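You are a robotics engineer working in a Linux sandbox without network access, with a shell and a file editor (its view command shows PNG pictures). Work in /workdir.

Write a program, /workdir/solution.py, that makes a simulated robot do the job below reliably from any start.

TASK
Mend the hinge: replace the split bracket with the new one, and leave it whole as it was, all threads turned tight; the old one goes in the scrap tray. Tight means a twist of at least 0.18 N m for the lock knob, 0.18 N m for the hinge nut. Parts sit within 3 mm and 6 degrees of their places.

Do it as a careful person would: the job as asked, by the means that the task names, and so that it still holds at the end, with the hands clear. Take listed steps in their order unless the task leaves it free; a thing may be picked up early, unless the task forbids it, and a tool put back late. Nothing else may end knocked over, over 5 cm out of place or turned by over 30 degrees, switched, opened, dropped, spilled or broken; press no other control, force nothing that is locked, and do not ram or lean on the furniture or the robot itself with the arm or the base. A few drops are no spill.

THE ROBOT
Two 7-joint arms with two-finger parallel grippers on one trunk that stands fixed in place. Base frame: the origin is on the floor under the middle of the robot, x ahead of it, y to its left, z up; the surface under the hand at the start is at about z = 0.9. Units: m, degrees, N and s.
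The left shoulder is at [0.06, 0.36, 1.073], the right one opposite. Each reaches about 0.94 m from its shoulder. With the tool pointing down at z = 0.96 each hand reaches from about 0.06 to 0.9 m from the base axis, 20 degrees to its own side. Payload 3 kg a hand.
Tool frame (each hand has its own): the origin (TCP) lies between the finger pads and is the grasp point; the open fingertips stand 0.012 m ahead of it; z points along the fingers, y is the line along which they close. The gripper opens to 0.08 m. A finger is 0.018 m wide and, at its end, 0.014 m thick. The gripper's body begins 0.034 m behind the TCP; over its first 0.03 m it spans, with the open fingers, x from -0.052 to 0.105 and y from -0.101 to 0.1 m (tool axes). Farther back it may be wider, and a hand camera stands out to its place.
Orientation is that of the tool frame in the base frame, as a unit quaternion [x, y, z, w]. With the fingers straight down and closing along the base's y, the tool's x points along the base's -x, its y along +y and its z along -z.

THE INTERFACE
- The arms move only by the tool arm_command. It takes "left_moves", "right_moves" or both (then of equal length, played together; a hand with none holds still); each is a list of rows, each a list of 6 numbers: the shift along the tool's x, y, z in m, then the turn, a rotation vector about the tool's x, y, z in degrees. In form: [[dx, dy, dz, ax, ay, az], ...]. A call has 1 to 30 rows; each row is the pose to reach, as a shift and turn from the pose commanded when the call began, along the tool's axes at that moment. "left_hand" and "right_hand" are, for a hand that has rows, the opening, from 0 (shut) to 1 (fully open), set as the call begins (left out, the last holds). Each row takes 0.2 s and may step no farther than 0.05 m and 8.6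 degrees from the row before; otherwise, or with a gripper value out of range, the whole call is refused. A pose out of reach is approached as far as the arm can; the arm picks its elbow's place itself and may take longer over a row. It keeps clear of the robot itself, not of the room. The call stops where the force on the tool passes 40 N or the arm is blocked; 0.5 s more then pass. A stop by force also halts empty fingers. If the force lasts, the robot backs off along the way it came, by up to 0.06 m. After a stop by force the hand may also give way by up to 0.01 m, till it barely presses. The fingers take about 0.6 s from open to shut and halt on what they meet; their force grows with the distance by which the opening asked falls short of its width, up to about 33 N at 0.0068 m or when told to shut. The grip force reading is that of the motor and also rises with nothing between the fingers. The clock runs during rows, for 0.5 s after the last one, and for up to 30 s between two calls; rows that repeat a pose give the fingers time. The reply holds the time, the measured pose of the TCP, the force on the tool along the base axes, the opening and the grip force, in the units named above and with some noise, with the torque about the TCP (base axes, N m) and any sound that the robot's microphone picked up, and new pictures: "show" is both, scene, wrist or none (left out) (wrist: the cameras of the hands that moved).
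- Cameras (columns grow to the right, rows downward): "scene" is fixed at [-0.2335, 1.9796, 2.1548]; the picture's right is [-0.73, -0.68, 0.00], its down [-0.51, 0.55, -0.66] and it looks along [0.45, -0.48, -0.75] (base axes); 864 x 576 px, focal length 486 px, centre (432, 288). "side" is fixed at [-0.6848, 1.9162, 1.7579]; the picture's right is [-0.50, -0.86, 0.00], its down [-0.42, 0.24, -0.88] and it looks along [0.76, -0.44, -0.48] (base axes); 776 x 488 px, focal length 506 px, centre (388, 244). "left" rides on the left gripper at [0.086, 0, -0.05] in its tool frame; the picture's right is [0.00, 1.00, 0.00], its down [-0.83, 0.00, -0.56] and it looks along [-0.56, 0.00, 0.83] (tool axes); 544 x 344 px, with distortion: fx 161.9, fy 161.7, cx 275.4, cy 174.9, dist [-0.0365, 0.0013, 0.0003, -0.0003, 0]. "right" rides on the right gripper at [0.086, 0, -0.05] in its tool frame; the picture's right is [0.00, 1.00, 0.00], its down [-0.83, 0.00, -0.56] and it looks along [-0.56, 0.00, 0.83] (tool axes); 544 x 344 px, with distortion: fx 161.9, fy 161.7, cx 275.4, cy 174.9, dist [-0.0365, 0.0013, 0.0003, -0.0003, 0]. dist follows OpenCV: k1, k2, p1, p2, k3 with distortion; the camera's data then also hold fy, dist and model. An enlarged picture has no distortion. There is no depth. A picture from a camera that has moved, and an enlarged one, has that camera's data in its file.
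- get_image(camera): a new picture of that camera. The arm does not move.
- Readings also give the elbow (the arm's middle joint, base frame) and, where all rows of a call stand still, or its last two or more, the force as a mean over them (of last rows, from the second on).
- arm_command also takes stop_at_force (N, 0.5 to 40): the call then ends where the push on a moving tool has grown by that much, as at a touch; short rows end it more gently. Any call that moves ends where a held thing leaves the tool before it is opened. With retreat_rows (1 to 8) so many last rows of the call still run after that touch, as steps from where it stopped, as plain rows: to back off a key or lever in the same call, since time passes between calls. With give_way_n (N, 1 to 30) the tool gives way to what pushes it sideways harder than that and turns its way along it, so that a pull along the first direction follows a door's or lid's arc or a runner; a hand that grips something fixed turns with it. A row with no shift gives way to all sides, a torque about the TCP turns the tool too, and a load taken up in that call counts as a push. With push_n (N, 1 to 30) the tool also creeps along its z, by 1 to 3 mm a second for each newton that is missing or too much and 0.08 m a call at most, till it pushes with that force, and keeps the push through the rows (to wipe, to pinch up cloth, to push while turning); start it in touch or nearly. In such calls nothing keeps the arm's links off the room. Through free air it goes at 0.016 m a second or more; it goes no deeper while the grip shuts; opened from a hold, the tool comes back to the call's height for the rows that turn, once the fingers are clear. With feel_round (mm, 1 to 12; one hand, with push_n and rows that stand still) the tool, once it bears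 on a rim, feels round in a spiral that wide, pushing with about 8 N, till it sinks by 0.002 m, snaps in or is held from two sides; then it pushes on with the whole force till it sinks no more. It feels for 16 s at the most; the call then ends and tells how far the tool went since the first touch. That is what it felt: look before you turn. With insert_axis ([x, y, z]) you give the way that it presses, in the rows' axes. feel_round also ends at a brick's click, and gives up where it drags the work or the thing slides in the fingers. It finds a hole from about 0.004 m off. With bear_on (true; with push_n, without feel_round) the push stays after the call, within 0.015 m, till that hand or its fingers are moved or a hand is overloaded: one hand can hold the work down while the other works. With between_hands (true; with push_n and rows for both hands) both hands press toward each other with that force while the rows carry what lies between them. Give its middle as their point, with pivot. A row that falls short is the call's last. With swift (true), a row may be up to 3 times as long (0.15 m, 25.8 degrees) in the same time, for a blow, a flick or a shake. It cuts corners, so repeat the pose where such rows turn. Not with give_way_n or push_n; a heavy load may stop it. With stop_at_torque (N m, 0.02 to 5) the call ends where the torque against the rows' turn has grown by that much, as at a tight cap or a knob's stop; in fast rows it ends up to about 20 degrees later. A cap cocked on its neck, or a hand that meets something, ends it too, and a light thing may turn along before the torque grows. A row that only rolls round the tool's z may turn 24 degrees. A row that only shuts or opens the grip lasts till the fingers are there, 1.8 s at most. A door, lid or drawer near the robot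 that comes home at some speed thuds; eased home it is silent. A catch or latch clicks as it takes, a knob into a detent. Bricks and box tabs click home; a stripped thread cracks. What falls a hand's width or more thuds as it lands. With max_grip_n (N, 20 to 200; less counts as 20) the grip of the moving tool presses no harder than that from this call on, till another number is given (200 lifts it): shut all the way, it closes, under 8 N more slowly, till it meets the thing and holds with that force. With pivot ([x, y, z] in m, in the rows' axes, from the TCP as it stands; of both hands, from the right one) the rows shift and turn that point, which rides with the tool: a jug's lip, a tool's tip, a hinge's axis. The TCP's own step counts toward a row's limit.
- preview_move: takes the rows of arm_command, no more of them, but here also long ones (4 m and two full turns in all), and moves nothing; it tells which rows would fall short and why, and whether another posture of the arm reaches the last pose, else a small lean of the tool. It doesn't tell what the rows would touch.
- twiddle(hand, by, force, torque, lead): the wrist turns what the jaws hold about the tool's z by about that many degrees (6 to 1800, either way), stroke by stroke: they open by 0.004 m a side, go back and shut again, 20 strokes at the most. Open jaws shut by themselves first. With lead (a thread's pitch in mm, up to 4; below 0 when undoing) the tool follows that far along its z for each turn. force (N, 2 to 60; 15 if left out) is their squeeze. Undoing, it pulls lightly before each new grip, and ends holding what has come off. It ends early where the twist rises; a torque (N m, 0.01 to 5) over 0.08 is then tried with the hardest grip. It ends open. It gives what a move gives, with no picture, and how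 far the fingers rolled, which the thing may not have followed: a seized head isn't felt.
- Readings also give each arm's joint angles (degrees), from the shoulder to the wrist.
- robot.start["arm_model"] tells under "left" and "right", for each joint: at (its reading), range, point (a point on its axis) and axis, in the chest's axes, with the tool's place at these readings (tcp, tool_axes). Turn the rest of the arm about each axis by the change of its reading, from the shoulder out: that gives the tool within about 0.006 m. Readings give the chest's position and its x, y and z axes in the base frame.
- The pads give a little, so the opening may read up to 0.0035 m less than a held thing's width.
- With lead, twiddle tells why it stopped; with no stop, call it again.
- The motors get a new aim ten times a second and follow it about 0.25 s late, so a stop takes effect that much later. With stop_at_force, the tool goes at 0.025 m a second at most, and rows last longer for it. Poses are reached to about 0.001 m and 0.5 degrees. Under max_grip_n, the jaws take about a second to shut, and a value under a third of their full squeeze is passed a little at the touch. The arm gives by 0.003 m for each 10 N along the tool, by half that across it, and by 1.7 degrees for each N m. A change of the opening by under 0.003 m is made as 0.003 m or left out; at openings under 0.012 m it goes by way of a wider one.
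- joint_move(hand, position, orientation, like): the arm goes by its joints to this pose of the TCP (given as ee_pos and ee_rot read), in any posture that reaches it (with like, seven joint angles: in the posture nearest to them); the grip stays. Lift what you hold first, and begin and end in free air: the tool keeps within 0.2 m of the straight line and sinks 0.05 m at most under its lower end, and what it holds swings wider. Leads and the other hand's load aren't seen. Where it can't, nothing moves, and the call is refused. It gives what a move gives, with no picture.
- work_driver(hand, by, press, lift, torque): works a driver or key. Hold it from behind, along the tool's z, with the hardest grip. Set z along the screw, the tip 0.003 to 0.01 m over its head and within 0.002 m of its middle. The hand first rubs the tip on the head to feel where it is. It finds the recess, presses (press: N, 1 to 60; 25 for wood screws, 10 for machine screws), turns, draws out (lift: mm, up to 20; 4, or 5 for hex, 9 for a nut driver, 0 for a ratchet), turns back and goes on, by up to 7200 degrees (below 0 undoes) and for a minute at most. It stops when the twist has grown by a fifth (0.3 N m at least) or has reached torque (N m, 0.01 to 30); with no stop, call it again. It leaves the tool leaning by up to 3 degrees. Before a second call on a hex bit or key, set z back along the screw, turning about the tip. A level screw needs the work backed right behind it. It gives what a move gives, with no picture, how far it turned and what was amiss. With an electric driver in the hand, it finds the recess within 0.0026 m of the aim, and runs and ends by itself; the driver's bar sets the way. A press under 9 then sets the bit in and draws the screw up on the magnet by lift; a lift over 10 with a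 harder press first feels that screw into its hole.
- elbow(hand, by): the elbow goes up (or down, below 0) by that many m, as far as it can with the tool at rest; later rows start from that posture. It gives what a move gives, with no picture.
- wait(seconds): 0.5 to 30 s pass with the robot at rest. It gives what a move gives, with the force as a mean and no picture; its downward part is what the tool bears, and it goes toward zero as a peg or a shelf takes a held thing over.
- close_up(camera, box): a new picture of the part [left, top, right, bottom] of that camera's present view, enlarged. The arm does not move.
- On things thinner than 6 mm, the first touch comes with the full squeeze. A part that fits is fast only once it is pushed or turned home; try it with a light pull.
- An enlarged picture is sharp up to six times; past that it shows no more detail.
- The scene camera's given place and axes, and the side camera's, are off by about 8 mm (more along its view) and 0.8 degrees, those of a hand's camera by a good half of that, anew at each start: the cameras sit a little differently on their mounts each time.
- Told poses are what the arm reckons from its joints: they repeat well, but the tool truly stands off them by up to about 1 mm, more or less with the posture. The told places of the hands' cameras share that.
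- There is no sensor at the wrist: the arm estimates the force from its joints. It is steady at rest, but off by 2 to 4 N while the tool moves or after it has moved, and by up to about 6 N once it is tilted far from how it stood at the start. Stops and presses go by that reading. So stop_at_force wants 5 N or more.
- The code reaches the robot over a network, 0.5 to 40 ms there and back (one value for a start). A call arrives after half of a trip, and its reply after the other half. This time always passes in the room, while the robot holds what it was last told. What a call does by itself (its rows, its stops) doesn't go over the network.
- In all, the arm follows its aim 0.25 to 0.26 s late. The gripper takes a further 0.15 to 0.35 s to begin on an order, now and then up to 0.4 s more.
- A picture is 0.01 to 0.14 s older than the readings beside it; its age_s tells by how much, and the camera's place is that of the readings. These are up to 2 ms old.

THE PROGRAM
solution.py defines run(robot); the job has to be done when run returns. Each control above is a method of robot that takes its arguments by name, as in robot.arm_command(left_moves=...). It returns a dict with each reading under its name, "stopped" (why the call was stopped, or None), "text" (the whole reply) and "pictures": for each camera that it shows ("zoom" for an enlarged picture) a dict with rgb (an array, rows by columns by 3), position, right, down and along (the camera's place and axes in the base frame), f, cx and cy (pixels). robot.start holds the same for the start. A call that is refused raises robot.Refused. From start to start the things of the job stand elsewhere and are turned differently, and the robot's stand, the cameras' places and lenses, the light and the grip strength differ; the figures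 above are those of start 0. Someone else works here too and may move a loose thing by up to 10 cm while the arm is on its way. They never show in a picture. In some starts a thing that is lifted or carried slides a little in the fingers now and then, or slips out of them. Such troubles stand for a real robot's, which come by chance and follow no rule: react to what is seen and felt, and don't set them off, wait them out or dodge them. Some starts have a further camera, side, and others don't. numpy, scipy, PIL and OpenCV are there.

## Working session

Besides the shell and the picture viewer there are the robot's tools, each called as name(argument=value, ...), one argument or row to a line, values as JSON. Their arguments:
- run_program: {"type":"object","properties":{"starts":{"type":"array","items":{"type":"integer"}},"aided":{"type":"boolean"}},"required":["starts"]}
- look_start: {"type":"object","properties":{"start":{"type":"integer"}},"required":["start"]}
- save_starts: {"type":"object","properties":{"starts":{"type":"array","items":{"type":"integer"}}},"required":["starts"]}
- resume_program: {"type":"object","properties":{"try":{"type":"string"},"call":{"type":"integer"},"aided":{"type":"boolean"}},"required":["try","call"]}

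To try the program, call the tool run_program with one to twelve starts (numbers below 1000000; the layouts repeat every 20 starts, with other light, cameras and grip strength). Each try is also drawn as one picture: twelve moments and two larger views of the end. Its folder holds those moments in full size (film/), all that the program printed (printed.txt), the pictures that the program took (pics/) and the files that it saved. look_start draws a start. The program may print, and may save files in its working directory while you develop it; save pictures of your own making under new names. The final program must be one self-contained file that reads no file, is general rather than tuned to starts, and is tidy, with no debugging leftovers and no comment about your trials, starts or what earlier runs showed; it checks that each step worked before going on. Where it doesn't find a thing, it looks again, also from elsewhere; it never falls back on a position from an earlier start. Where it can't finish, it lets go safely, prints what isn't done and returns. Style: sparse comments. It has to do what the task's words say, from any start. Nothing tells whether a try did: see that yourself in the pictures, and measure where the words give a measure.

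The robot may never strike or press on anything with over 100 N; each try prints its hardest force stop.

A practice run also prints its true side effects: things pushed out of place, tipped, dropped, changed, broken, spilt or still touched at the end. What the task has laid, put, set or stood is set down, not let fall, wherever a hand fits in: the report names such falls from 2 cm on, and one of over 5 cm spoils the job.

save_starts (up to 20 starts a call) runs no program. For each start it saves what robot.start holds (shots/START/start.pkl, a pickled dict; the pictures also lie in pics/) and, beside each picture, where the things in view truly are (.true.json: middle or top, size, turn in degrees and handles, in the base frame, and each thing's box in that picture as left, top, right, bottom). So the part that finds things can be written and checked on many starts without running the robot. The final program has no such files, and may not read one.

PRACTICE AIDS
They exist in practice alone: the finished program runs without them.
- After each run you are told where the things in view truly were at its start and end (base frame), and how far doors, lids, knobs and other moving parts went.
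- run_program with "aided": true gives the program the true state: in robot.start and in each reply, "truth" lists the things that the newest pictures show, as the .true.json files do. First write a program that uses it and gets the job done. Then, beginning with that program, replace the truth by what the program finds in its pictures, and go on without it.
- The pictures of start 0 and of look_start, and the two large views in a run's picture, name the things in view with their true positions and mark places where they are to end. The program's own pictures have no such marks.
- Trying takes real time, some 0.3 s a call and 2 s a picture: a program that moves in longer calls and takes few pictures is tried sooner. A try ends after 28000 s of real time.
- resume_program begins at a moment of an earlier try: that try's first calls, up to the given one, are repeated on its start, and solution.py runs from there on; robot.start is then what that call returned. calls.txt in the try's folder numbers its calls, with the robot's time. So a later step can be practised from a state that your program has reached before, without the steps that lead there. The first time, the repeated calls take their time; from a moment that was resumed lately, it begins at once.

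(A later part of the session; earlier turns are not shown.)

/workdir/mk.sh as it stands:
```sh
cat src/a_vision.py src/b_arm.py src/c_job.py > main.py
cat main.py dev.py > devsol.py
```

```bash
cd /workdir && cat src/b_arm.py
```

```text
# Keeping clear: a box is [x, y, z, yaw, half length, half width], with z its top or, if it hangs, its underside

STAND = [at(0.03, 0, 0.01, 0, 0.175, 0.036), at(0.079, 0, 0.02, 0, 0.106, 0.027), at(-0.121, 0, 0.065, 0, 0.009, 0.022),
         at(0.1945, 0, 0.046, 0, 0.0085, 0.03), at(0.228, 0, 0.044, 0, 0.025, 0.014),
         *[at(x, 0, STUD_TOP, 0, 0.004, 0.004) for x in STUDS]]
# The bench, and what may lie on it behind the free strip round the stand; y is toward the robot
GROUND = [at(0, 0, 0.002, 0, 1, 1), at(0, -0.44, 0.04, 0, 1, 0.3)]
TRAY_WALLS = [box for side in (-1, 1) for box in (at(0, 0.047 * side, 0.03, 0, 0.124, 0.002),
                                                  at(0.122 * side, 0, 0.03, 0, 0.002, 0.049))]


def hand_boxes(opening):
    """The fingers, then the camera's bracket, the palm and the wrist in slices that can lean."""
    fingers = [at(0, side * (opening / 2 + half), z, 0, 0.01, half)
               for side in (-1, 1) for z, half in ((-0.012, 0.007), (0.01, 0.016))]
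    body = (((-0.1, 0.034), (-0.04, 0.034), 7, 0.03), ((-0.03, 0.034), (0.03, 0.034), 7, 0.101),
            ((0.03, 0.047), (0.03, 0.1), 5, 0.101), ((0.047, 0.042), (0.05, 0.2), 13, 0.05))
    return fingers + [at(x, 0, z, 0, 0.005, half) for *span, half in body for x, z in np.linspace(*span)]


def least_rise(pitch):
    """How low the TCP may come over a surface with the tool leaning so."""
    return 0.0025 - min(box[2] for box in boxes_at(at(pitch=pitch), hand_boxes(0)))


def part_box(shape, pose, side):
    if shape.round and tilt(pose) < 5:
        pose = at(*pose[:3])
    corners = shape.corners(pose)
    middle = at(*corners.mean(0)[:2], side(corners[:, 2]), pose[3])
    return middle + at(0, 0, 0, 0, *np.abs((corners - middle[:3]) @ axes(middle)).max(0)[:2])


def tool_on(pose, grip):
    """The tool for a grip on a part. It follows a clear lean along the part and reaches its lower side."""
    tool = then(pose, level(grip))
    pitch, roll = tool[4:] * (np.abs(tool[4:]) > 10)
    return level(tool) + at(z=-0.01 * abs(np.sin(np.radians(roll))), pitch=grip[4] + pitch)


def tool_on_rim(shape, pose, yaw, pitch):
    """The tool for a grip across the rim of a round part that has tumbled."""
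    rim = placed(pose, shape.edges[shape.edges[:, 9] == -1, :3]).mean(0)
    height = max(rim[2] + 0.003, shape.lowest(pose) + least_rise(pitch))
    return then(at(*rim[:2], height, yaw), at(0.005 * np.sin(np.radians(pitch)), pitch=pitch))


def boxes_at(pose, boxes):
    boxes = np.array(boxes)
    centres = placed(pose, boxes[:, :3]) - np.outer(boxes[:, 4], [0, 0, abs(np.sin(np.radians(pose[4])))])
    return list(np.c_[centres, boxes[:, 3] + pose[3], boxes[:, 4:]])


def room(hanging, standing):
    """The least gap between hanging boxes and the standing ones that reach up to them."""
    a, b = np.array(hanging).T[:, :, None], np.array(standing).T[:, None]
    cos, sin = np.abs(np.cos(np.radians(a[3] - b[3]))), np.abs(np.sin(np.radians(a[3] - b[3])))
    gaps = []
    for one, other in ((a, b), (b, a)):
        offset = (b[0] - a[0] + 1j * (b[1] - a[1])) * np.exp(-1j * np.radians(one[3]))
        gaps += [np.abs(offset.real) - one[4] - other[4] * cos - other[5] * sin,
                 np.abs(offset.imag) - one[5] - other[4] * sin - other[5] * cos]
    return np.where(a[2] < b[2], np.max(gaps, 0), 1).min()


# Moving

@dataclass(eq=False)
class Part:
    name: str
    shape: Shape
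    seat: np.ndarray = None  # on the hinge
    spot: np.ndarray = None  # where to lay it aside, in the hinge's frame with y toward the robot
    pose: np.ndarray = None
    lost: bool = False
    opening: float = 0.05


class Arm:
    def __init__(self, robot, name, side):
        self.robot, self.name, self.side = robot, name, side
        self.shoulder = np.array([0.06, 0.36 * side])
        self.park = at(0.36, 0.52 * side, BENCH + 0.3, 13 * side)
        self.mount, self.hinge = np.zeros(6), None
        self.load = self.hold = None
        self.shut = self.wound = False
        self.read(robot.start)
        self.aim = self.pose.copy()
        self.first_view = View(robot.start['pictures'][name], self.pose, self.mount)

    def read(self, reply):
        hand = Rotation.from_quat(reply[self.name + '_ee_rot']).as_matrix()
        self.pose = self.unwound(posed(reply[self.name + '_ee_pos'], hand @ DOWN))
        self.width = reply[self.name + '_grip_width']
        self.moment = reply[self.name + '_moment'][2]
        self.swivel = np.abs(reply[self.name + '_joint angles'][:5:2]).max()

    def easy_yaw(self, pose):
        """The yaw there with the wrist in the middle of its range."""
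        return bearing(self.shoulder, pose) - 45 * self.side

    def unwound(self, pose):
        return pose + at(yaw=wrap(pose[3] - self.easy_yaw(pose)) + self.easy_yaw(pose) - pose[3])

    def facing(self, pose):
        """A pose or box in the hinge's frame, from one whose y is toward the robot."""
        front = np.sign(inverse(self.hinge)[1])
        return pose * np.array([1, front, 1, front, 1, 1])

    def spare_reach(self, pose):
        """How much farther the hand could go before the arm is stretched or meets the parked other one."""
        wrist = then(pose, at(z=0.21))
        stretch = 0.088 + np.sqrt(0.715 ** 2 - (wrist[2] - 1.073) ** 2) - apart(wrist, self.shoulder)
        return min(stretch, apart(wrist, self.park[:2] * [1, -1]) - 0.28)

    def spare_fold(self, pose):
        """How much nearer to the shoulder the wrist could come."""
        wrist = then(pose, at(z=0.21))
        return np.hypot(apart(wrist, self.shoulder), wrist[2] - 1.073) - 0.268

    def in_reach(self, pose):
        inward = (self.shoulder - pose[:2]) / apart(pose, self.shoulder)
        return pose + at(*inward * max(0.02 - self.spare_reach(pose), 0))

    def send(self, rows, end, opening=None, **options):
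        """Plays rows that lead to the pose end; False where a touch or twist that was asked for stopped them."""
        if opening is not None:
            options[self.name + '_hand'], self.shut = min(opening / 0.08, 1.0), opening == 0
        try:
            reply = self.robot.arm_command(**{self.name + '_moves': np.array(rows, float).tolist()}, **options)
        except self.robot.Refused as refusal:
            raise Mishap(f'refused: {refusal}')
        self.read(reply)
        stopped, short = reply['stopped'] or '', 'out of reach' in reply['text']
        self.wound |= short
        if "row's line" in stopped and 'push_n' not in options:
            way = end - self.aim
            share = (self.pose - self.aim)[:3] @ way[:3] / (way[:3] @ way[:3] + 1e-12)
            self.aim = self.aim + way * np.clip(share, 0, 1)
        else:
            self.aim = self.pose.copy() if stopped or short or 'push_n' in options else end.copy()
        if self.load and ('left the tool' in stopped or self.width < min(self.load.shape.grips.values()) - 0.012):
            part, self.load = self.load, None
            part.pose, part.lost = self.load_pose(), True
            raise Mishap(f'the {part.name} slipped out of the fingers')
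        touched = 'stop_at_force' in options and 'limit' in stopped
        if short or (stopped and 'asked' not in stopped and not touched):
            raise Mishap(stopped or 'out of reach')
        return not stopped

    def row(self, pose):
        hand = axes(self.aim) @ DOWN
        turn = Rotation.from_matrix(hand.T @ axes(pose) @ DOWN).as_rotvec(degrees=True)
        return np.r_[(pose - self.aim)[:3] @ hand, turn]

    def follow(self, path, **options):
        while path:
            count = sum(abs(pose[3] - self.aim[3]) < 165 for pose in path[:30])
            if not self.send([self.row(pose) for pose in path[:count]], path[count - 1], **options):
                return False
            path = path[count:]
        return True

    def go(self, pose, settle=0, step=None, **options):
        way, step = self.unwound(pose) - self.aim, step or (0.02 if self.load else 0.045)
        swift = not self.load and abs(way[3]) > 30
        steps = np.linalg.norm(way[:3]) / step, np.linalg.norm(way[3:]) / (18 if swift else 8)
        count = max(int(np.ceil(max(steps))), 1)
        path = [self.aim + way * min(i / count, 1) for i in range(1, count + settle + 1)]
        return self.follow(path, **options, **({'swift': True} if swift else {}))

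    def go_exactly(self, pose, **options):
        self.go(pose, settle=2, **options)
        for _ in range(2):
            miss = self.unwound(pose) - self.pose
            if np.linalg.norm(miss[:3]) < 0.0004 and np.linalg.norm(miss[3:]) < 0.25:
                break
            self.aim = self.pose.copy()
            self.go(pose, settle=1)

    def go_to_height(self, z, **options):
        return self.go(raised(self.aim, z), **options)

    def travel(self, pose):
        if self.aim[2] < TRAVEL - 0.002:
            self.go_to_height(TRAVEL)
        self.go(self.in_reach(pose), settle=2)

    def rest(self):
        """Goes aside, and there unwinds its joints where they have wound up."""
        pose = self.park
        if apart(self.aim, pose) > 0.02:
            with suppress(Mishap):
                self.travel(raised(self.aim, pose[2]))
                self.travel(pose)
        if self.wound or self.swivel > 70 or apart(self.aim, pose) > 0.02:
            turn = Rotation.from_matrix(axes(pose) @ DOWN).as_quat()
            try:
                self.read(self.robot.joint_move(hand=self.name, position=pose[:3].tolist(), orientation=turn.tolist(),
                                                like=REST_JOINTS))
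            except self.robot.Refused as refusal:
                raise Mishap(f'refused: {refusal}')
            self.aim, self.wound = self.pose.copy(), False

    def abandon(self):
        """Lowers any load till it bears, lets go and rises."""
        if self.load:
            self.load = None
            self.go_to_height(BENCH + 0.012, stop_at_force=7)
        self.grip(self.width + 0.012)
        self.go_to_height(TRAVEL)

    def grip(self, opening):
        self.send([np.zeros(6)], self.aim, opening)

    def stroke(self, position, by, opening, **options):
        """Sets the fingers, then turns the wrist anticlockwise from above while it creeps to the position."""
        end = at(*position, self.aim[3] + by)
        last = np.r_[self.row(end)[:3], 0, 0, -by]
        count = max(int(np.ceil(abs(by) / 24)), 1)
        return self.send([last * i / count for i in range(count + 1)], np.r_[end[:4], self.aim[4:]], opening, **options)

    def pulls_free(self):
        start = self.pose[2]
        self.go_to_height(max(start, self.aim[2]) + 0.0025)
        return self.pose[2] - start > 0.001

    def twist(self, opening):
        """Turns on against a seated thread, lets go and gives the highest twist that it bore."""
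        moments = []
        for _ in range(6):
            self.send([[0, 0, 0, 0, 0, 6]], self.aim - at(yaw=6))
            moments.append(self.moment)
        for _ in range(3):
            self.grip(opening)
            moments.append(self.moment)
        return np.mean(sorted(moments[:6])[-2:]) - np.mean(moments[6:])

    def see(self, points=None):
        """A picture of the whole view, or enlarged round the points."""
        if points is None:
            reply = self.robot.get_image(camera=self.name)
            return View(reply['pictures'][self.name], self.pose, self.mount)
        whole = View(self.first_view.picture, self.pose, self.mount)
        pixels, size = whole.project(points), np.array(whole.rgb.shape[1::-1])
        low = np.clip(pixels.min(0) - 8, 0, size - 44)
        high = np.clip(pixels.max(0) + 8, low + 44, size)
        reply = self.robot.close_up(camera=self.name, box=[int(n) for n in (*low, *high)])
        return View(reply['pictures']['zoom'], self.pose, self.mount)

    def load_pose(self):
        return then(self.pose, self.hold)

    def tool_for(self, goal):
        return self.unwound(then(goal, inverse(self.hold)))

    def check_hold(self):
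        """Measures how the load sits in the fingers; False where it can't be made out."""
        shape, pose = self.load.shape, self.load_pose()
        view = self.see(shape.corners(pose, 0.01))
        for leans in ((0,), (-14, -7, 7, 14)):
            poses = [then(self.pose, at(pitch=lean), self.hold, at(z=z))
                     for lean in leans for z in np.arange(-0.006, 0.005, 0.002)]
            score, found = fit_free([view], shape, poses, 0.01, 36 if shape is KNOB else 3, 0.0005)[0]
            if score > MATCH + 0.05:
                self.hold = then(inverse(self.pose), found)
                return True
        return False
```

```bash
cd /workdir && sh mk.sh && cp main.py final_v3.py && cp main.py solution.py && python3 -c "import solution" && grep -n -E "truth|open\(|import " solution.py; awk 'length>120' solution.py | wc -l
```

```text
6:from contextlib import suppress
7:from dataclasses import dataclass
8:from functools import reduce
9:from itertools import chain, islice, permutations, product
11:import cv2
12:import numpy as np
13:from numpy.lib.stride_tricks import sliding_window_view
14:from scipy.optimize import least_squares
15:from scipy.spatial.transform import Rotation
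0
```

run_program(
  starts=[340,341,342,343,344,345,346,347,348,349],
)

```text
start 340: the program ran to its end; ended at 1001 s after 617 calls; force stops 0; side effects: none; picture: runs/024_start340/film.png
truly, at the start (base frame, m): bracket middle [0.543, 0.31, 0.914], turned -132.0 degrees; spacer block middle [0.605, 0.047, 0.959], turned -90.0 degrees; handle arm middle [0.605, -0.114, 0.963], turned -90.0 degrees; hinge cheek middle [0.605, 0.014, 0.974], turned -90.0 degrees; lock knob middle [0.605, -0.042, 0.99], turned -90.0 degrees; hinge nut middle [0.605, 0.018, 0.986], turned -90.0 degrees; hinge nut middle [0.605, 0.076, 0.986], turned -90.0 degrees; split bracket middle [0.605, 0.037, 0.934], turned -90.0 degrees; hinge scrap top [0.54, -0.39, 0.904], turned -90.0 degrees; scrap tray middle [0.54, -0.39, 0.915], turned -90.0 degrees; sanding block middle [0.77, -0.3, 0.915], turned -10.0 degrees; black filler strip middle [0.8, -0.196, 0.907], turned 9.0 degrees; black filler strip middle [0.8, -0.174, 0.907], turned 6.0 degrees; pale plywood board middle [0.8, -0.163, 0.903], turned -90.0 degrees; black filler strip middle [0.8, -0.152, 0.907], turned 3.0 degrees; black filler strip middle [0.8, -0.13, 0.907], turned 0.0 degrees
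truly, at the end (base frame, m): bracket middle [0.605, 0.038, 0.934], turned -90.0 degrees; friction ring middle [0.605, -0.039, 0.952], turned -89.0 degrees; spacer block middle [0.605, 0.046, 0.959], turned -90.0 degrees; handle arm middle [0.605, -0.114, 0.963], turned -90.0 degrees; hinge cheek middle [0.605, 0.014, 0.974], turned -90.0 degrees; lock knob middle [0.606, -0.04, 0.989], turned -4.0 degrees; hinge nut middle [0.605, 0.018, 0.986], turned 4.0 degrees; hinge nut middle [0.605, 0.076, 0.986], turned -3.0 degrees; split bracket middle [0.541, -0.391, 0.918], turned -90.0 degrees; hinge scrap top [0.54, -0.39, 0.904], turned -90.0 degrees; vice screw bar middle [0.362, 0.775, 0.952], turned to 0.0 degrees (shut 0.0, open 200.0); vice jaw middle [0.473, 0.775, 0.977], slid to 0.0 (shut 0.0, open 0.08); scrap tray middle [0.54, -0.39, 0.915], turned -90.0 degrees
truly, parts that move: vice screw bar turns from 0 (shut) to 200 (open) degrees: 0 at the start, 0 to 0 on the way, 0 at the end; vice jaw slides from 0 (shut) to 80 (open) mm: 0 at the start, 0 to 0 on the way, 0 at the end; welder switch turns from -25 (shut) to 25 (open) degrees: -25 at the start, -25 to -25 on the way, -25 at the end
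The hinge is mended and the split bracket lies in the scrap tray.

start 341: the program ran to its end; ended at 1001 s after 617 calls; force stops 0; side effects: none; picture: runs/024_start341/film.png
truly, at the start (base frame, m): bracket middle [0.522, 0.402, 0.914], turned 26.0 degrees; friction ring middle [0.605, -0.04, 0.952], turned -90.0 degrees; spacer block middle [0.605, 0.047, 0.959], turned -90.0 degrees; handle arm middle [0.605, -0.114, 0.963], turned -90.0 degrees; hinge cheek middle [0.605, 0.014, 0.974], turned -90.0 degrees; lock knob middle [0.605, -0.042, 0.99], turned -90.0 degrees; hinge nut middle [0.605, 0.018, 0.986], turned -90.0 degrees; hinge nut middle [0.605, 0.076, 0.986], turned -90.0 degrees; split bracket middle [0.605, 0.037, 0.934], turned -90.0 degrees; hinge scrap top [0.54, -0.39, 0.904], turned -90.0 degrees; cracked cart bracket middle [0.78, 0.251, 0.919], turned -82.0 degrees; burred long bolt middle [0.78, 0.44, 0.906], turned 5.0 degrees; centre punch middle [0.748, 0.5, 0.906], turned -10.0 degrees; hinge stand middle [0.605, 0.015, 0.943], turned -90.0 degrees; spring clamp middle [0.902, 0.378, 0.912], turned -90.0 degrees; scrap tray middle [0.54, -0.39, 0.915], turned -90.0 degrees
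truly, at the end (base frame, m): bracket middle [0.605, 0.037, 0.934], turned -90.0 degrees; friction ring middle [0.605, -0.041, 0.952], turned -90.0 degrees; spacer block middle [0.606, 0.047, 0.959], turned -90.0 degrees; handle arm middle [0.605, -0.114, 0.963], turned -90.0 degrees; hinge cheek middle [0.605, 0.014, 0.974], turned -90.0 degrees; lock knob middle [0.606, -0.039, 0.989], turned 28.0 degrees; hinge nut middle [0.605, 0.018, 0.986], turned -81.0 degrees; hinge nut middle [0.605, 0.076, 0.986], turned 5.0 degrees; split bracket middle [0.541, -0.391, 0.918], turned -90.0 degrees; hinge scrap top [0.54, -0.39, 0.904], turned -90.0 degrees; vice screw bar middle [0.362, 0.775, 0.952], turned to 0.0 degrees (shut 0.0, open 200.0); vice jaw middle [0.473, 0.775, 0.977], slid to 0.0 (shut 0.0, open 0.08); scrap tray middle [0.54, -0.39, 0.915], turned -90.0 degrees
truly, parts that move: vice screw bar turns from 0 (shut) to 200 (open) degrees: 0 at the start, 0 to 0 on the way, 0 at the end; vice jaw slides from 0 (shut) to 80 (open) mm: 0 at the start, 0 to 0 on the way, 0 at the end
Mishap: the inner hinge nut slipped out of the fingers.
The hinge is mended and the split bracket lies in the scrap tray.

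start 342: the program ran to its end; ended at 1172 s after 697 calls; force stops 0; side effects: none; picture: runs/024_start342/film.png
truly, at the start (base frame, m): bracket middle [0.498, 0.278, 0.914], turned 100.0 degrees; spacer block middle [0.605, -0.003, 0.959], turned -90.0 degrees; handle arm middle [0.605, -0.163, 0.963], turned -90.0 degrees; hinge cheek middle [0.605, -0.036, 0.974], turned -90.0 degrees; lock knob middle [0.605, -0.091, 0.99], turned -90.0 degrees; hinge nut middle [0.605, -0.032, 0.986], turned -90.0 degrees; hinge nut middle [0.605, 0.026, 0.986], turned -90.0 degrees; split bracket middle [0.605, -0.013, 0.934], turned -90.0 degrees; hinge scrap top [0.54, -0.44, 0.904], turned -90.0 degrees; cracked cart bracket middle [0.78, 0.201, 0.919], turned -82.0 degrees; hinge stand middle [0.605, -0.035, 0.943], turned -90.0 degrees; scrap tray middle [0.54, -0.44, 0.915], turned -90.0 degrees; burred long bolt middle [0.78, 0.39, 0.906], turned 5.0 degrees; centre punch middle [0.748, 0.45, 0.906], turned -10.0 degrees
truly, at the end (base frame, m): bracket middle [0.605, -0.013, 0.934], turned -90.0 degrees; friction ring middle [0.605, -0.089, 0.952], turned -91.0 degrees; spacer block middle [0.604, -0.003, 0.959], turned -90.0 degrees; handle arm middle [0.605, -0.163, 0.963], turned -90.0 degrees; hinge cheek middle [0.605, -0.036, 0.974], turned -90.0 degrees; lock knob middle [0.606, -0.089, 0.989], turned 21.0 degrees; hinge nut middle [0.605, -0.032, 0.986], turned -68.0 degrees; hinge nut middle [0.605, 0.026, 0.986], turned -7.0 degrees; split bracket middle [0.542, -0.441, 0.918], turned -90.0 degrees; hinge scrap top [0.54, -0.44, 0.904], turned -90.0 degrees; vice screw bar middle [0.362, 0.725, 0.952], turned to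 0.0 degrees (shut 0.0, open 200.0); vice jaw middle [0.473, 0.725, 0.977], slid to 0.0 (shut 0.0, open 0.08); scrap tray middle [0.54, -0.44, 0.915], turned -90.0 degrees
truly, parts that move: vice screw bar turns from 0 (shut) to 200 (open) degrees: 0 at the start, 0 to 0 on the way, 0 at the end; vice jaw slides from 0 (shut) to 80 (open) mm: 0 at the start, 0 to 0 on the way, 0 at the end
Mishap: the inner hinge nut slipped out of the fingers.
Mishap: the inner hinge nut slipped out of the fingers.
The hinge is mended and the split bracket lies in the scrap tray.

start 343: the program ran to its end; ended at 1224 s after 763 calls; force stops 0; side effects: none; picture: runs/024_start343/film.png
truly, at the start (base frame, m): bracket middle [0.36, 0.39, 0.914], turned 136.0 degrees; friction ring middle [0.455, 0.01, 0.952], turned -90.0 degrees; spacer block middle [0.455, 0.097, 0.959], turned -90.0 degrees; handle arm middle [0.455, -0.064, 0.963], turned -90.0 degrees; hinge cheek middle [0.455, 0.064, 0.974], turned -90.0 degrees; lock knob middle [0.455, 0.008, 0.99], turned -90.0 degrees; hinge nut middle [0.455, 0.068, 0.986], turned -90.0 degrees; hinge nut middle [0.455, 0.126, 0.986], turned -90.0 degrees; split bracket middle [0.455, 0.087, 0.934], turned -90.0 degrees; hinge scrap top [0.39, -0.34, 0.904], turned -90.0 degrees; black filler strip middle [0.65, -0.146, 0.907], turned 9.0 degrees; black filler strip middle [0.65, -0.124, 0.907], turned 6.0 degrees; black filler strip middle [0.65, -0.102, 0.907], turned 3.0 degrees; pale plywood board middle [0.65, -0.113, 0.903], turned -90.0 degrees; black filler strip middle [0.65, -0.08, 0.907], turned 0.0 degrees; sanding block middle [0.62, -0.25, 0.915], turned -10.0 degrees
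truly, at the end (base frame, m): bracket middle [0.455, 0.088, 0.934], turned -90.0 degrees; friction ring middle [0.455, 0.01, 0.952], turned -90.0 degrees; spacer block middle [0.455, 0.097, 0.959], turned -90.0 degrees; handle arm middle [0.455, -0.063, 0.963], turned -90.0 degrees; hinge cheek middle [0.455, 0.064, 0.974], turned -90.0 degrees; lock knob middle [0.456, 0.011, 0.989], turned 21.0 degrees; hinge nut middle [0.455, 0.068, 0.986], turned 120.0 degrees; hinge nut middle [0.455, 0.126, 0.986], turned -127.0 degrees; split bracket middle [0.391, -0.341, 0.918], turned -90.0 degrees; hinge scrap top [0.39, -0.34, 0.904], turned -90.0 degrees; scrap tray middle [0.39, -0.34, 0.915], turned -90.0 degrees; centre punch middle [0.598, 0.55, 0.906], turned -10.0 degrees; vice jaw middle [0.323, 0.825, 0.977], slid to 0.0 (shut 0.0, open 0.08); burred long bolt middle [0.63, 0.49, 0.906], turned 5.0 degrees; vice screw bar middle [0.212, 0.825, 0.952], turned to 0.0 degrees (shut 0.0, open 200.0); cracked cart bracket middle [0.63, 0.301, 0.919], turned -82.0 degrees
truly, parts that move: vice jaw slides from 0 (shut) to 80 (open) mm: 0 at the start, 0 to 0 on the way, 0 at the end; vice screw bar turns from 0 (shut) to 200 (open) degrees: 0 at the start, 0 to 0 on the way, 0 at the end; welder switch turns from -25 (shut) to 25 (open) degrees: -25 at the start, -25 to -25 on the way, -25 at the end
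Mishap: the outer hinge nut isn't where it was.
The hinge is mended and the split bracket lies in the scrap tray.

start 344: the program ran to its end; ended at 1132 s after 653 calls; force stops 0; side effects: none; picture: runs/024_start344/film.png
truly, at the start (base frame, m): bracket middle [0.565, 0.256, 0.914], turned 103.0 degrees; spacer block middle [0.505, 0.047, 0.959], turned -90.0 degrees; handle arm middle [0.505, -0.114, 0.963], turned -90.0 degrees; hinge cheek middle [0.505, 0.014, 0.974], turned -90.0 degrees; lock knob middle [0.505, -0.042, 0.99], turned -90.0 degrees; hinge nut middle [0.505, 0.018, 0.986], turned -90.0 degrees; hinge nut middle [0.505, 0.076, 0.986], turned -90.0 degrees; split bracket middle [0.505, 0.037, 0.934], turned -90.0 degrees; hinge scrap top [0.44, -0.39, 0.904], turned -90.0 degrees; sanding block middle [0.67, -0.3, 0.915], turned -10.0 degrees; black filler strip middle [0.7, -0.196, 0.907], turned 9.0 degrees; black filler strip middle [0.7, -0.174, 0.907], turned 6.0 degrees; black filler strip middle [0.7, -0.152, 0.907], turned 3.0 degrees; pale plywood board middle [0.7, -0.163, 0.903], turned -90.0 degrees; black filler strip middle [0.7, -0.13, 0.907], turned 0.0 degrees; hinge stand middle [0.505, 0.015, 0.943], turned -90.0 degrees
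truly, at the end (base frame, m): bracket middle [0.505, 0.036, 0.934], turned -90.0 degrees; friction ring middle [0.505, -0.04, 0.952], turned 120.0 degrees; spacer block middle [0.505, 0.047, 0.959], turned -90.0 degrees; handle arm middle [0.505, -0.114, 0.963], turned -90.0 degrees; hinge cheek middle [0.505, 0.013, 0.974], turned -90.0 degrees; lock knob middle [0.506, -0.04, 0.989], turned 22.0 degrees; hinge nut middle [0.505, 0.018, 0.986], turned 48.0 degrees; hinge nut middle [0.505, 0.076, 0.986], turned -1.0 degrees; split bracket middle [0.441, -0.391, 0.918], turned -90.0 degrees; hinge scrap top [0.44, -0.39, 0.904], turned -90.0 degrees; scrap tray middle [0.44, -0.39, 0.915], turned -90.0 degrees; vice jaw middle [0.373, 0.775, 0.977], slid to 0.0 (shut 0.0, open 0.08); vice screw bar middle [0.262, 0.775, 0.952], turned to 0.0 degrees (shut 0.0, open 200.0); centre punch middle [0.648, 0.5, 0.906], turned -10.0 degrees; burred long bolt middle [0.68, 0.44, 0.906], turned 5.0 degrees
truly, parts that move: vice jaw slides from 0 (shut) to 80 (open) mm: 0 at the start, 0 to 0 on the way, 0 at the end; vice screw bar turns from 0 (shut) to 200 (open) degrees: 0 at the start, 0 to 0 on the way, 0 at the end; welder switch turns from -25 (shut) to 25 (open) degrees: -25 at the start, -25 to -25 on the way, -25 at the end
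Mishap: the hinge cheek slipped out of the fingers.
Mishap: the friction ring isn't where it was.
The hinge is mended and the split bracket lies in the scrap tray.

start 345: the program ran to its end; ended at 1033 s after 620 calls; force stops 0; side effects: none; picture: runs/024_start345/film.png
truly, at the start (base frame, m): bracket middle [0.681, -0.117, 0.914], turned 83.0 degrees; spacer block middle [0.605, -0.003, 0.959], turned -90.0 degrees; handle arm middle [0.605, -0.164, 0.963], turned -90.0 degrees; hinge cheek middle [0.605, -0.036, 0.974], turned -90.0 degrees; lock knob middle [0.605, -0.092, 0.99], turned -90.0 degrees; hinge nut middle [0.605, -0.032, 0.986], turned -90.0 degrees; hinge nut middle [0.605, 0.026, 0.986], turned -90.0 degrees; split bracket middle [0.605, -0.013, 0.934], turned -90.0 degrees; hinge scrap top [0.54, -0.44, 0.904], turned -90.0 degrees; hinge stand middle [0.605, -0.035, 0.943], turned -90.0 degrees; scrap tray middle [0.54, -0.44, 0.915], turned -90.0 degrees; cracked cart bracket middle [0.78, 0.201, 0.919], turned -82.0 degrees; sanding block middle [0.77, -0.35, 0.915], turned -10.0 degrees; burred long bolt middle [0.78, 0.39, 0.906], turned 5.0 degrees
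truly, at the end (base frame, m): bracket middle [0.605, -0.013, 0.934], turned -90.0 degrees; friction ring middle [0.605, -0.09, 0.952], turned -89.0 degrees; spacer block middle [0.605, -0.004, 0.959], turned -90.0 degrees; handle arm middle [0.605, -0.164, 0.963], turned -90.0 degrees; hinge cheek middle [0.605, -0.036, 0.974], turned -90.0 degrees; lock knob middle [0.604, -0.089, 0.989], turned 135.0 degrees; hinge nut middle [0.605, -0.032, 0.986], turned -73.0 degrees; hinge nut middle [0.605, 0.026, 0.986], turned -15.0 degrees; split bracket middle [0.542, -0.44, 0.918], turned -90.0 degrees; hinge scrap top [0.54, -0.44, 0.904], turned -90.0 degrees; vice screw bar middle [0.362, 0.725, 0.952], turned to 0.0 degrees (shut 0.0, open 200.0); vice jaw middle [0.473, 0.725, 0.977], slid to 0.0 (shut 0.0, open 0.08); scrap tray middle [0.54, -0.44, 0.915], turned -90.0 degrees
truly, parts that move: vice screw bar turns from 0 (shut) to 200 (open) degrees: 0 at the start, 0 to 0 on the way, 0 at the end; vice jaw slides from 0 (shut) to 80 (open) mm: 0 at the start, 0 to 0 on the way, 0 at the end
Mishap: the outer hinge nut isn't where it was.
The hinge is mended and the split bracket lies in the scrap tray.

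start 346: the program ran to its end; ended at 1085 s after 646 calls; force stops 0; side effects: none; picture: runs/024_start346/film.png
truly, at the start (base frame, m): bracket middle [0.572, 0.29, 0.914], turned -144.0 degrees; friction ring middle [0.555, -0.04, 0.952], turned -90.0 degrees; spacer block middle [0.555, 0.047, 0.959], turned -90.0 degrees; handle arm middle [0.555, -0.113, 0.963], turned -90.0 degrees; hinge cheek middle [0.555, 0.014, 0.974], turned -90.0 degrees; lock knob middle [0.555, -0.041, 0.99], turned -90.0 degrees; hinge nut middle [0.555, 0.018, 0.986], turned -90.0 degrees; hinge nut middle [0.555, 0.076, 0.986], turned -90.0 degrees; split bracket middle [0.555, 0.037, 0.934], turned -90.0 degrees; hinge scrap top [0.49, -0.39, 0.904], turned -90.0 degrees; cracked cart bracket middle [0.73, 0.251, 0.919], turned -82.0 degrees; scrap tray middle [0.49, -0.39, 0.915], turned -90.0 degrees; sanding block middle [0.72, -0.3, 0.915], turned -10.0 degrees; burred long bolt middle [0.73, 0.44, 0.906], turned 5.0 degrees; black filler strip middle [0.75, -0.196, 0.907], turned 9.0 degrees; black filler strip middle [0.75, -0.174, 0.907], turned 6.0 degrees
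truly, at the end (base frame, m): bracket middle [0.555, 0.037, 0.934], turned -90.0 degrees; friction ring middle [0.555, -0.04, 0.952], turned -75.0 degrees; spacer block middle [0.555, 0.047, 0.959], turned -90.0 degrees; handle arm middle [0.556, -0.114, 0.963], turned -90.0 degrees; hinge cheek middle [0.555, 0.014, 0.974], turned -90.0 degrees; lock knob middle [0.556, -0.04, 0.989], turned 13.0 degrees; hinge nut middle [0.555, 0.018, 0.986], turned -62.0 degrees; hinge nut middle [0.555, 0.076, 0.986], turned 15.0 degrees; split bracket middle [0.492, -0.39, 0.918], turned -90.0 degrees; hinge scrap top [0.49, -0.39, 0.904], turned -90.0 degrees; vice jaw middle [0.423, 0.775, 0.977], slid to 0.0 (shut 0.0, open 0.08); scrap tray middle [0.49, -0.39, 0.915], turned -90.0 degrees; vice screw bar middle [0.312, 0.775, 0.952], turned to 0.0 degrees (shut 0.0, open 200.0); centre punch middle [0.698, 0.5, 0.906], turned -10.0 degrees
truly, parts that move: vice jaw slides from 0 (shut) to 80 (open) mm: 0 at the start, 0 to 0 on the way, 0 at the end; vice screw bar turns from 0 (shut) to 200 (open) degrees: 0 at the start, 0 to 0 on the way, 0 at the end
Mishap: the inner hinge nut slipped out of the fingers.
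Mishap: the inner hinge nut isn't where it was.
The hinge is mended and the split bracket lies in the scrap tray.

start 347: the program ran to its end; ended at 1016 s after 626 calls; force stops 0; side effects: none; picture: runs/024_start347/film.png
truly, at the start (base frame, m): bracket middle [0.399, 0.338, 0.914], turned -88.0 degrees; spacer block middle [0.505, 0.097, 0.959], turned -90.0 degrees; handle arm middle [0.505, -0.064, 0.963], turned -90.0 degrees; hinge cheek middle [0.505, 0.064, 0.974], turned -90.0 degrees; lock knob middle [0.505, 0.008, 0.99], turned -90.0 degrees; hinge nut middle [0.505, 0.068, 0.986], turned -90.0 degrees; hinge nut middle [0.505, 0.126, 0.986], turned -90.0 degrees; split bracket middle [0.505, 0.087, 0.934], turned -90.0 degrees; hinge scrap top [0.44, -0.34, 0.904], turned -90.0 degrees; sanding block middle [0.67, -0.25, 0.915], turned -10.0 degrees; black filler strip middle [0.7, -0.146, 0.907], turned 9.0 degrees; black filler strip middle [0.7, -0.124, 0.907], turned 6.0 degrees; black filler strip middle [0.7, -0.102, 0.907], turned 3.0 degrees; pale plywood board middle [0.7, -0.113, 0.903], turned -90.0 degrees; black filler strip middle [0.7, -0.08, 0.907], turned 0.0 degrees; hand brush middle [0.78, -0.42, 0.939], turned 0.0 degrees
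truly, at the end (base frame, m): bracket middle [0.505, 0.087, 0.934], turned -90.0 degrees; friction ring middle [0.505, 0.01, 0.952], turned -90.0 degrees; spacer block middle [0.506, 0.097, 0.959], turned -90.0 degrees; handle arm middle [0.505, -0.064, 0.963], turned -90.0 degrees; hinge cheek middle [0.505, 0.063, 0.974], turned -90.0 degrees; lock knob middle [0.506, 0.009, 0.989], turned -11.0 degrees; hinge nut middle [0.505, 0.068, 0.986], turned -59.0 degrees; hinge nut middle [0.505, 0.126, 0.986], turned -18.0 degrees; split bracket middle [0.442, -0.342, 0.918], turned -90.0 degrees; hinge scrap top [0.44, -0.34, 0.904], turned -90.0 degrees; scrap tray middle [0.44, -0.34, 0.915], turned -90.0 degrees; vice jaw middle [0.373, 0.825, 0.977], slid to 0.0 (shut 0.0, open 0.08); vice screw bar middle [0.262, 0.825, 0.952], turned to 0.0 degrees (shut 0.0, open 200.0); centre punch middle [0.648, 0.55, 0.906], turned -10.0 degrees; burred long bolt middle [0.68, 0.49, 0.906], turned 5.0 degrees
truly, parts that move: vice jaw slides from 0 (shut) to 80 (open) mm: 0 at the start, 0 to 0 on the way, 0 at the end; vice screw bar turns from 0 (shut) to 200 (open) degrees: 0 at the start, 0 to 0 on the way, 0 at the end; welder switch turns from -25 (shut) to 25 (open) degrees: -25 at the start, -25 to -25 on the way, -25 at the end
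The hinge is mended and the split bracket lies in the scrap tray.

start 348: the program ran to its end; ended at 1045 s after 626 calls; force stops 0; side effects: none; picture: runs/024_start348/film.png
truly, at the start (base frame, m): bracket middle [0.481, 0.404, 0.914], turned -33.0 degrees; spacer block middle [0.505, 0.097, 0.959], turned -90.0 degrees; handle arm middle [0.505, -0.064, 0.963], turned -90.0 degrees; hinge cheek middle [0.505, 0.064, 0.974], turned -90.0 degrees; lock knob middle [0.505, 0.008, 0.99], turned -90.0 degrees; hinge nut middle [0.505, 0.068, 0.986], turned -90.0 degrees; hinge nut middle [0.505, 0.126, 0.986], turned -90.0 degrees; split bracket middle [0.505, 0.087, 0.934], turned -90.0 degrees; hinge scrap top [0.44, -0.34, 0.904], turned -90.0 degrees; sanding block middle [0.67, -0.25, 0.915], turned -10.0 degrees; black filler strip middle [0.7, -0.146, 0.907], turned 9.0 degrees; black filler strip middle [0.7, -0.124, 0.907], turned 6.0 degrees; black filler strip middle [0.7, -0.102, 0.907], turned 3.0 degrees; cracked cart bracket middle [0.68, 0.301, 0.919], turned -82.0 degrees; pale plywood board middle [0.7, -0.113, 0.903], turned -90.0 degrees; black filler strip middle [0.7, -0.08, 0.907], turned 0.0 degrees
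truly, at the end (base frame, m): bracket middle [0.505, 0.087, 0.934], turned -90.0 degrees; friction ring middle [0.504, 0.01, 0.952], turned -80.0 degrees; spacer block middle [0.505, 0.096, 0.959], turned -90.0 degrees; handle arm middle [0.505, -0.063, 0.963], turned -90.0 degrees; hinge cheek middle [0.504, 0.063, 0.974], turned -90.0 degrees; lock knob middle [0.506, 0.011, 0.989], turned 25.0 degrees; hinge nut middle [0.505, 0.068, 0.986], turned 156.0 degrees; hinge nut middle [0.505, 0.126, 0.986], turned 152.0 degrees; split bracket middle [0.441, -0.341, 0.918], turned -90.0 degrees; hinge scrap top [0.44, -0.34, 0.904], turned -90.0 degrees; scrap tray middle [0.44, -0.34, 0.915], turned -90.0 degrees; vice jaw middle [0.373, 0.825, 0.977], slid to 0.0 (shut 0.0, open 0.08); vice screw bar middle [0.262, 0.825, 0.952], turned to 0.0 degrees (shut 0.0, open 200.0); centre punch middle [0.648, 0.55, 0.906], turned -10.0 degrees; burred long bolt middle [0.68, 0.49, 0.906], turned 5.0 degrees
truly, parts that move: vice jaw slides from 0 (shut) to 80 (open) mm: 0 at the start, 0 to 0 on the way, 0 at the end; vice screw bar turns from 0 (shut) to 200 (open) degrees: 0 at the start, 0 to 0 on the way, 0 at the end
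Mishap: out of reach.
Mishap: the inner hinge nut isn't where it was.
The hinge is mended and the split bracket lies in the scrap tray.

start 349: the program ran to its end; ended at 1332 s after 796 calls; force stops 0; side effects: none; picture: runs/024_start349/film.png
truly, at the start (base frame, m): bracket middle [0.382, 0.547, 0.914], turned -75.0 degrees; spacer block middle [0.455, 0.147, 0.959], turned -90.0 degrees; handle arm middle [0.455, -0.014, 0.963], turned -90.0 degrees; hinge cheek middle [0.455, 0.114, 0.974], turned -90.0 degrees; lock knob middle [0.455, 0.058, 0.99], turned -90.0 degrees; hinge nut middle [0.455, 0.118, 0.986], turned -90.0 degrees; hinge nut middle [0.455, 0.176, 0.986], turned -90.0 degrees; split bracket middle [0.455, 0.137, 0.934], turned -90.0 degrees; hinge scrap top [0.39, -0.29, 0.904], turned -90.0 degrees; black filler strip middle [0.65, -0.096, 0.907], turned 9.0 degrees; black filler strip middle [0.65, -0.074, 0.907], turned 6.0 degrees; black filler strip middle [0.65, -0.052, 0.907], turned 3.0 degrees; sanding block middle [0.62, -0.2, 0.915], turned -10.0 degrees; pale plywood board middle [0.65, -0.063, 0.903], turned -90.0 degrees; black filler strip middle [0.65, -0.03, 0.907], turned 0.0 degrees; cracked cart bracket middle [0.63, 0.351, 0.919], turned -82.0 degrees
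truly, at the end (base frame, m): bracket middle [0.456, 0.137, 0.934], turned -90.0 degrees; spacer block middle [0.456, 0.147, 0.959], turned -90.0 degrees; handle arm middle [0.456, -0.014, 0.963], turned -90.0 degrees; hinge cheek middle [0.456, 0.114, 0.974], turned -90.0 degrees; lock knob middle [0.455, 0.059, 0.989], turned -79.0 degrees; hinge nut middle [0.455, 0.118, 0.986], turned 135.0 degrees; hinge nut middle [0.455, 0.176, 0.986], turned 144.0 degrees; split bracket middle [0.391, -0.291, 0.918], turned -90.0 degrees; hinge scrap top [0.39, -0.29, 0.904], turned -90.0 degrees; scrap tray middle [0.39, -0.29, 0.915], turned -90.0 degrees; centre punch middle [0.598, 0.6, 0.906], turned -10.0 degrees; burred long bolt middle [0.63, 0.54, 0.906], turned 5.0 degrees; vice jaw middle [0.323, 0.875, 0.977], slid to 0.0 (shut 0.0, open 0.08); cracked cart bracket middle [0.63, 0.351, 0.919], turned -82.0 degrees
truly, parts that move: vice jaw slides from 0 (shut) to 80 (open) mm: 0 at the start, 0 to 0 on the way, 0 at the end; vice screw bar turns from 0 (shut) to 200 (open) degrees: 0 at the start, 0 to 0 on the way, 0 at the end
Mishap: the hinge cheek isn't where it was.
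Mishap: the lock knob slipped out of the fingers.
Mishap: the inner hinge nut slipped out of the fingers.
The hinge is mended and the split bracket lies in the scrap tray.
```

```bash
cd /workdir && ls runs/024_start349 && tail -45 runs/024_start349/calls.txt | cut -c1-220; ls runs/024_start349/pics | tail -50 | grep png | tr '\n' ' '; cat sheet.py
```

```text
calls.txt
film
film.png
pics
printed.txt
solution.py
752 1247.7 s arm_command
753 1252.2 s arm_command
754 1255.2 s arm_command
755 1255.9 s arm_command
756 1259.5 s arm_command
757 1262.6 s arm_command
758 1266.3 s arm_command
759 1269.7 s arm_command
760 1273.2 s arm_command
761 1276.4 s arm_command
762 1279.9 s arm_command
763 1283.3 s arm_command
764 1287.1 s arm_command
765 1290.4 s arm_command
766 1293.7 s arm_command
767 1297.1 s arm_command
768 1300.4 s arm_command
769 1303.8 s arm_command
770 1307.0 s arm_command
771 1308.9 s arm_command
772 1309.6 s arm_command
773 1310.4 s arm_command
774 1311.1 s arm_command
775 1311.8 s arm_command
776 1312.6 s arm_command
777 1313.3 s arm_command
778 1314.5 s arm_command
779 1315.2 s arm_command
780 1315.9 s arm_command
781 1317.8 s arm_command
782 1319.2 s arm_command
783 1320.0 s arm_command
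784 1320.7 s arm_command
785 1321.4 s arm_command
786 1322.2 s arm_command
787 1322.9 s arm_command
788 1323.7 s arm_command
789 1324.6 s arm_command
790 1325.3 s arm_command
791 1326.1 s arm_command
792 1327.2 s arm_command
793 1327.2 s close_up
794 1328.0 s arm_command
795 1329.8 s arm_command
796 1332.3 s arm_command
651_zoom.png 653_zoom.png 655_zoom.png 659_zoom.png 664_zoom.png 668_zoom.png 702_zoom.png 706_zoom.png 710_zoom.png 718_zoom.png 720_zoom.png 722_zoom.png 725_zoom.png 727_zoom.png 729_zoom.png 731_zoom.png 733_zoom.png 739_zoom.png 743_zoom.png 789_zoom.png 792_zoom.png 796_zoom.png 801_zoom.png 805_zoom.png 852_zoom.png import sys,glob,os
from PIL import Image,ImageDraw
run,out,W=sys.argv[1],sys.argv[2],int(sys.argv[3]); n=1500//W; H=W*344//544
fs=sorted(glob.glob(f'runs/{run}/pics/*.png'),key=lambda f:int(os.path.basename(f).split('_')[0]))
num=lambda f:int(os.path.basename(f).split('_')[0])
sel=[min(fs,key=lambda f:abs(num(f)-int(a))) for a in sys.argv[4:]]
im=Image.new('RGB',(W*n,H*((len(sel)+n-1)//n)))
for i,f in enumerate(sel):
    p=Image.open(f).convert('RGB').point(lambda v:255*(v/255)**0.7);p.thumbnail((W,H));ImageDraw.Draw(p).text((2,2),str(num(f)),fill=(255,255,0))
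    im.paste(p,(i%n*W,i//n*H))
im.save(out)
```

View /workdir/runs/024_start349/film.png

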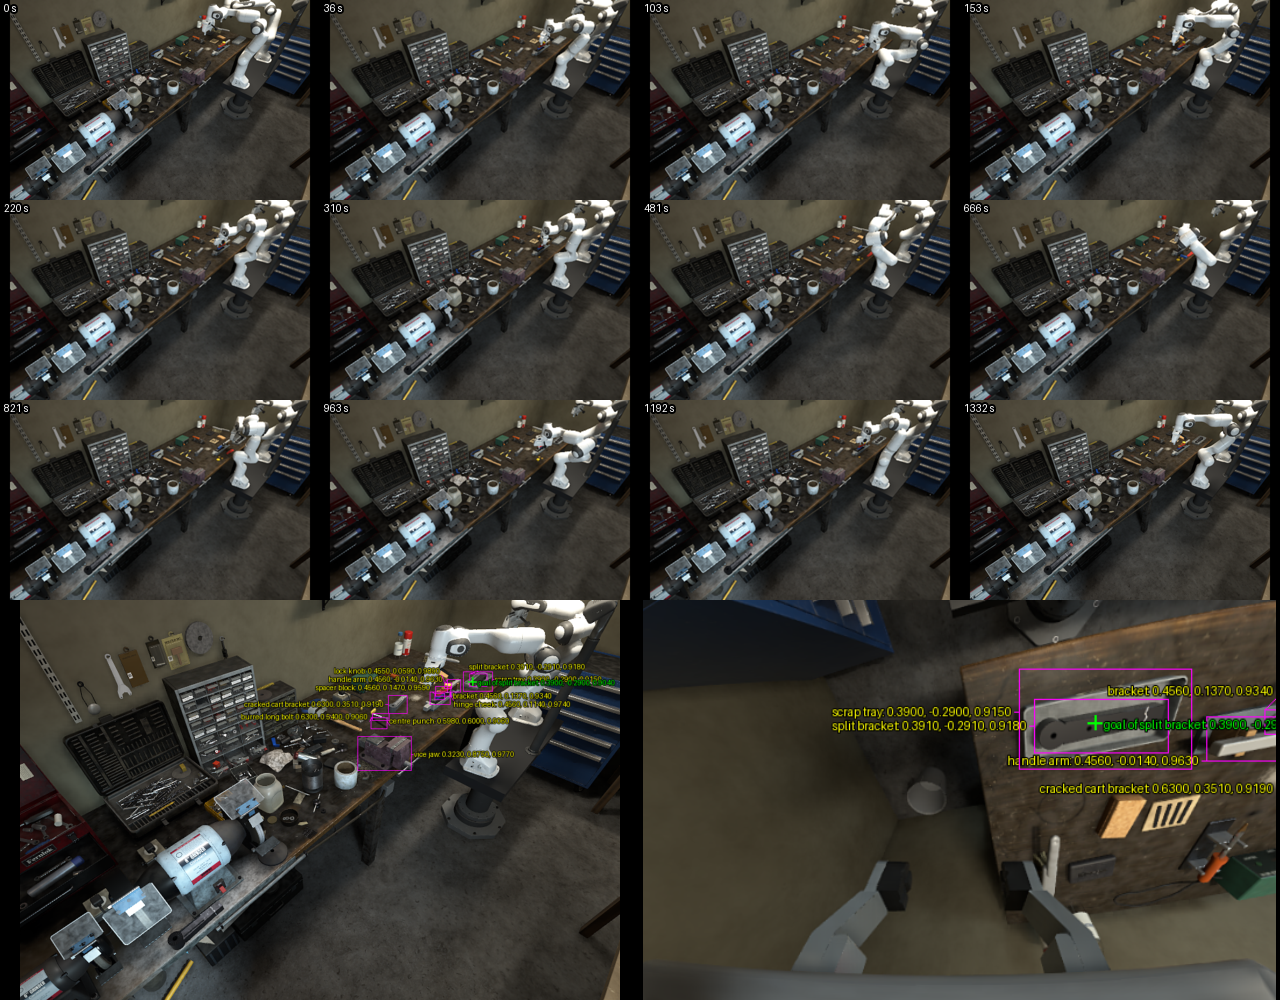

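```bash
cd /workdir && ls runs/024_start349/pics | grep png | sed 's/_.*//' | sort -n | tr '\n' ' ' | cut -c1-900
```

```text
000 000 000 000 005 007 009 012 015 018 021 023 030 032 034 037 040 043 046 048 051 053 055 059 061 064 069 071 073 076 081 083 086 089 092 094 096 101 104 106 109 112 114 116 119 121 123 126 128 130 132 135 137 139 142 145 147 149 151 154 156 163 167 195 200 206 210 214 241 246 252 256 260 285 290 295 299 303 308 311 316 322 326 331 334 340 343 347 352 355 361 366 370 375 378 384 389 391 393 395 399 405 408 415 418 420 422 428 432 437 441 450 455 459 464 468 476 479 483 488 492 499 502 506 512 516 525 532 535 539 543 545 547 550 552 554 566 568 570 573 575 577 589 591 593 596 598 600 603 607 612 616 626 629 633 641 644 646 649 651 653 655 659 664 668 702 706 710 718 720 722 725 727 729 731 733 739 743 789 792 796 801 805 852 
```

```bash
cd /workdir && python3 sheet.py 024_start349 v/s349.png 300 437 441 450 455 459 464 468 476 479 483 488 492 499 502 506 512 516 525 702 852
```

```text
(no output)
```

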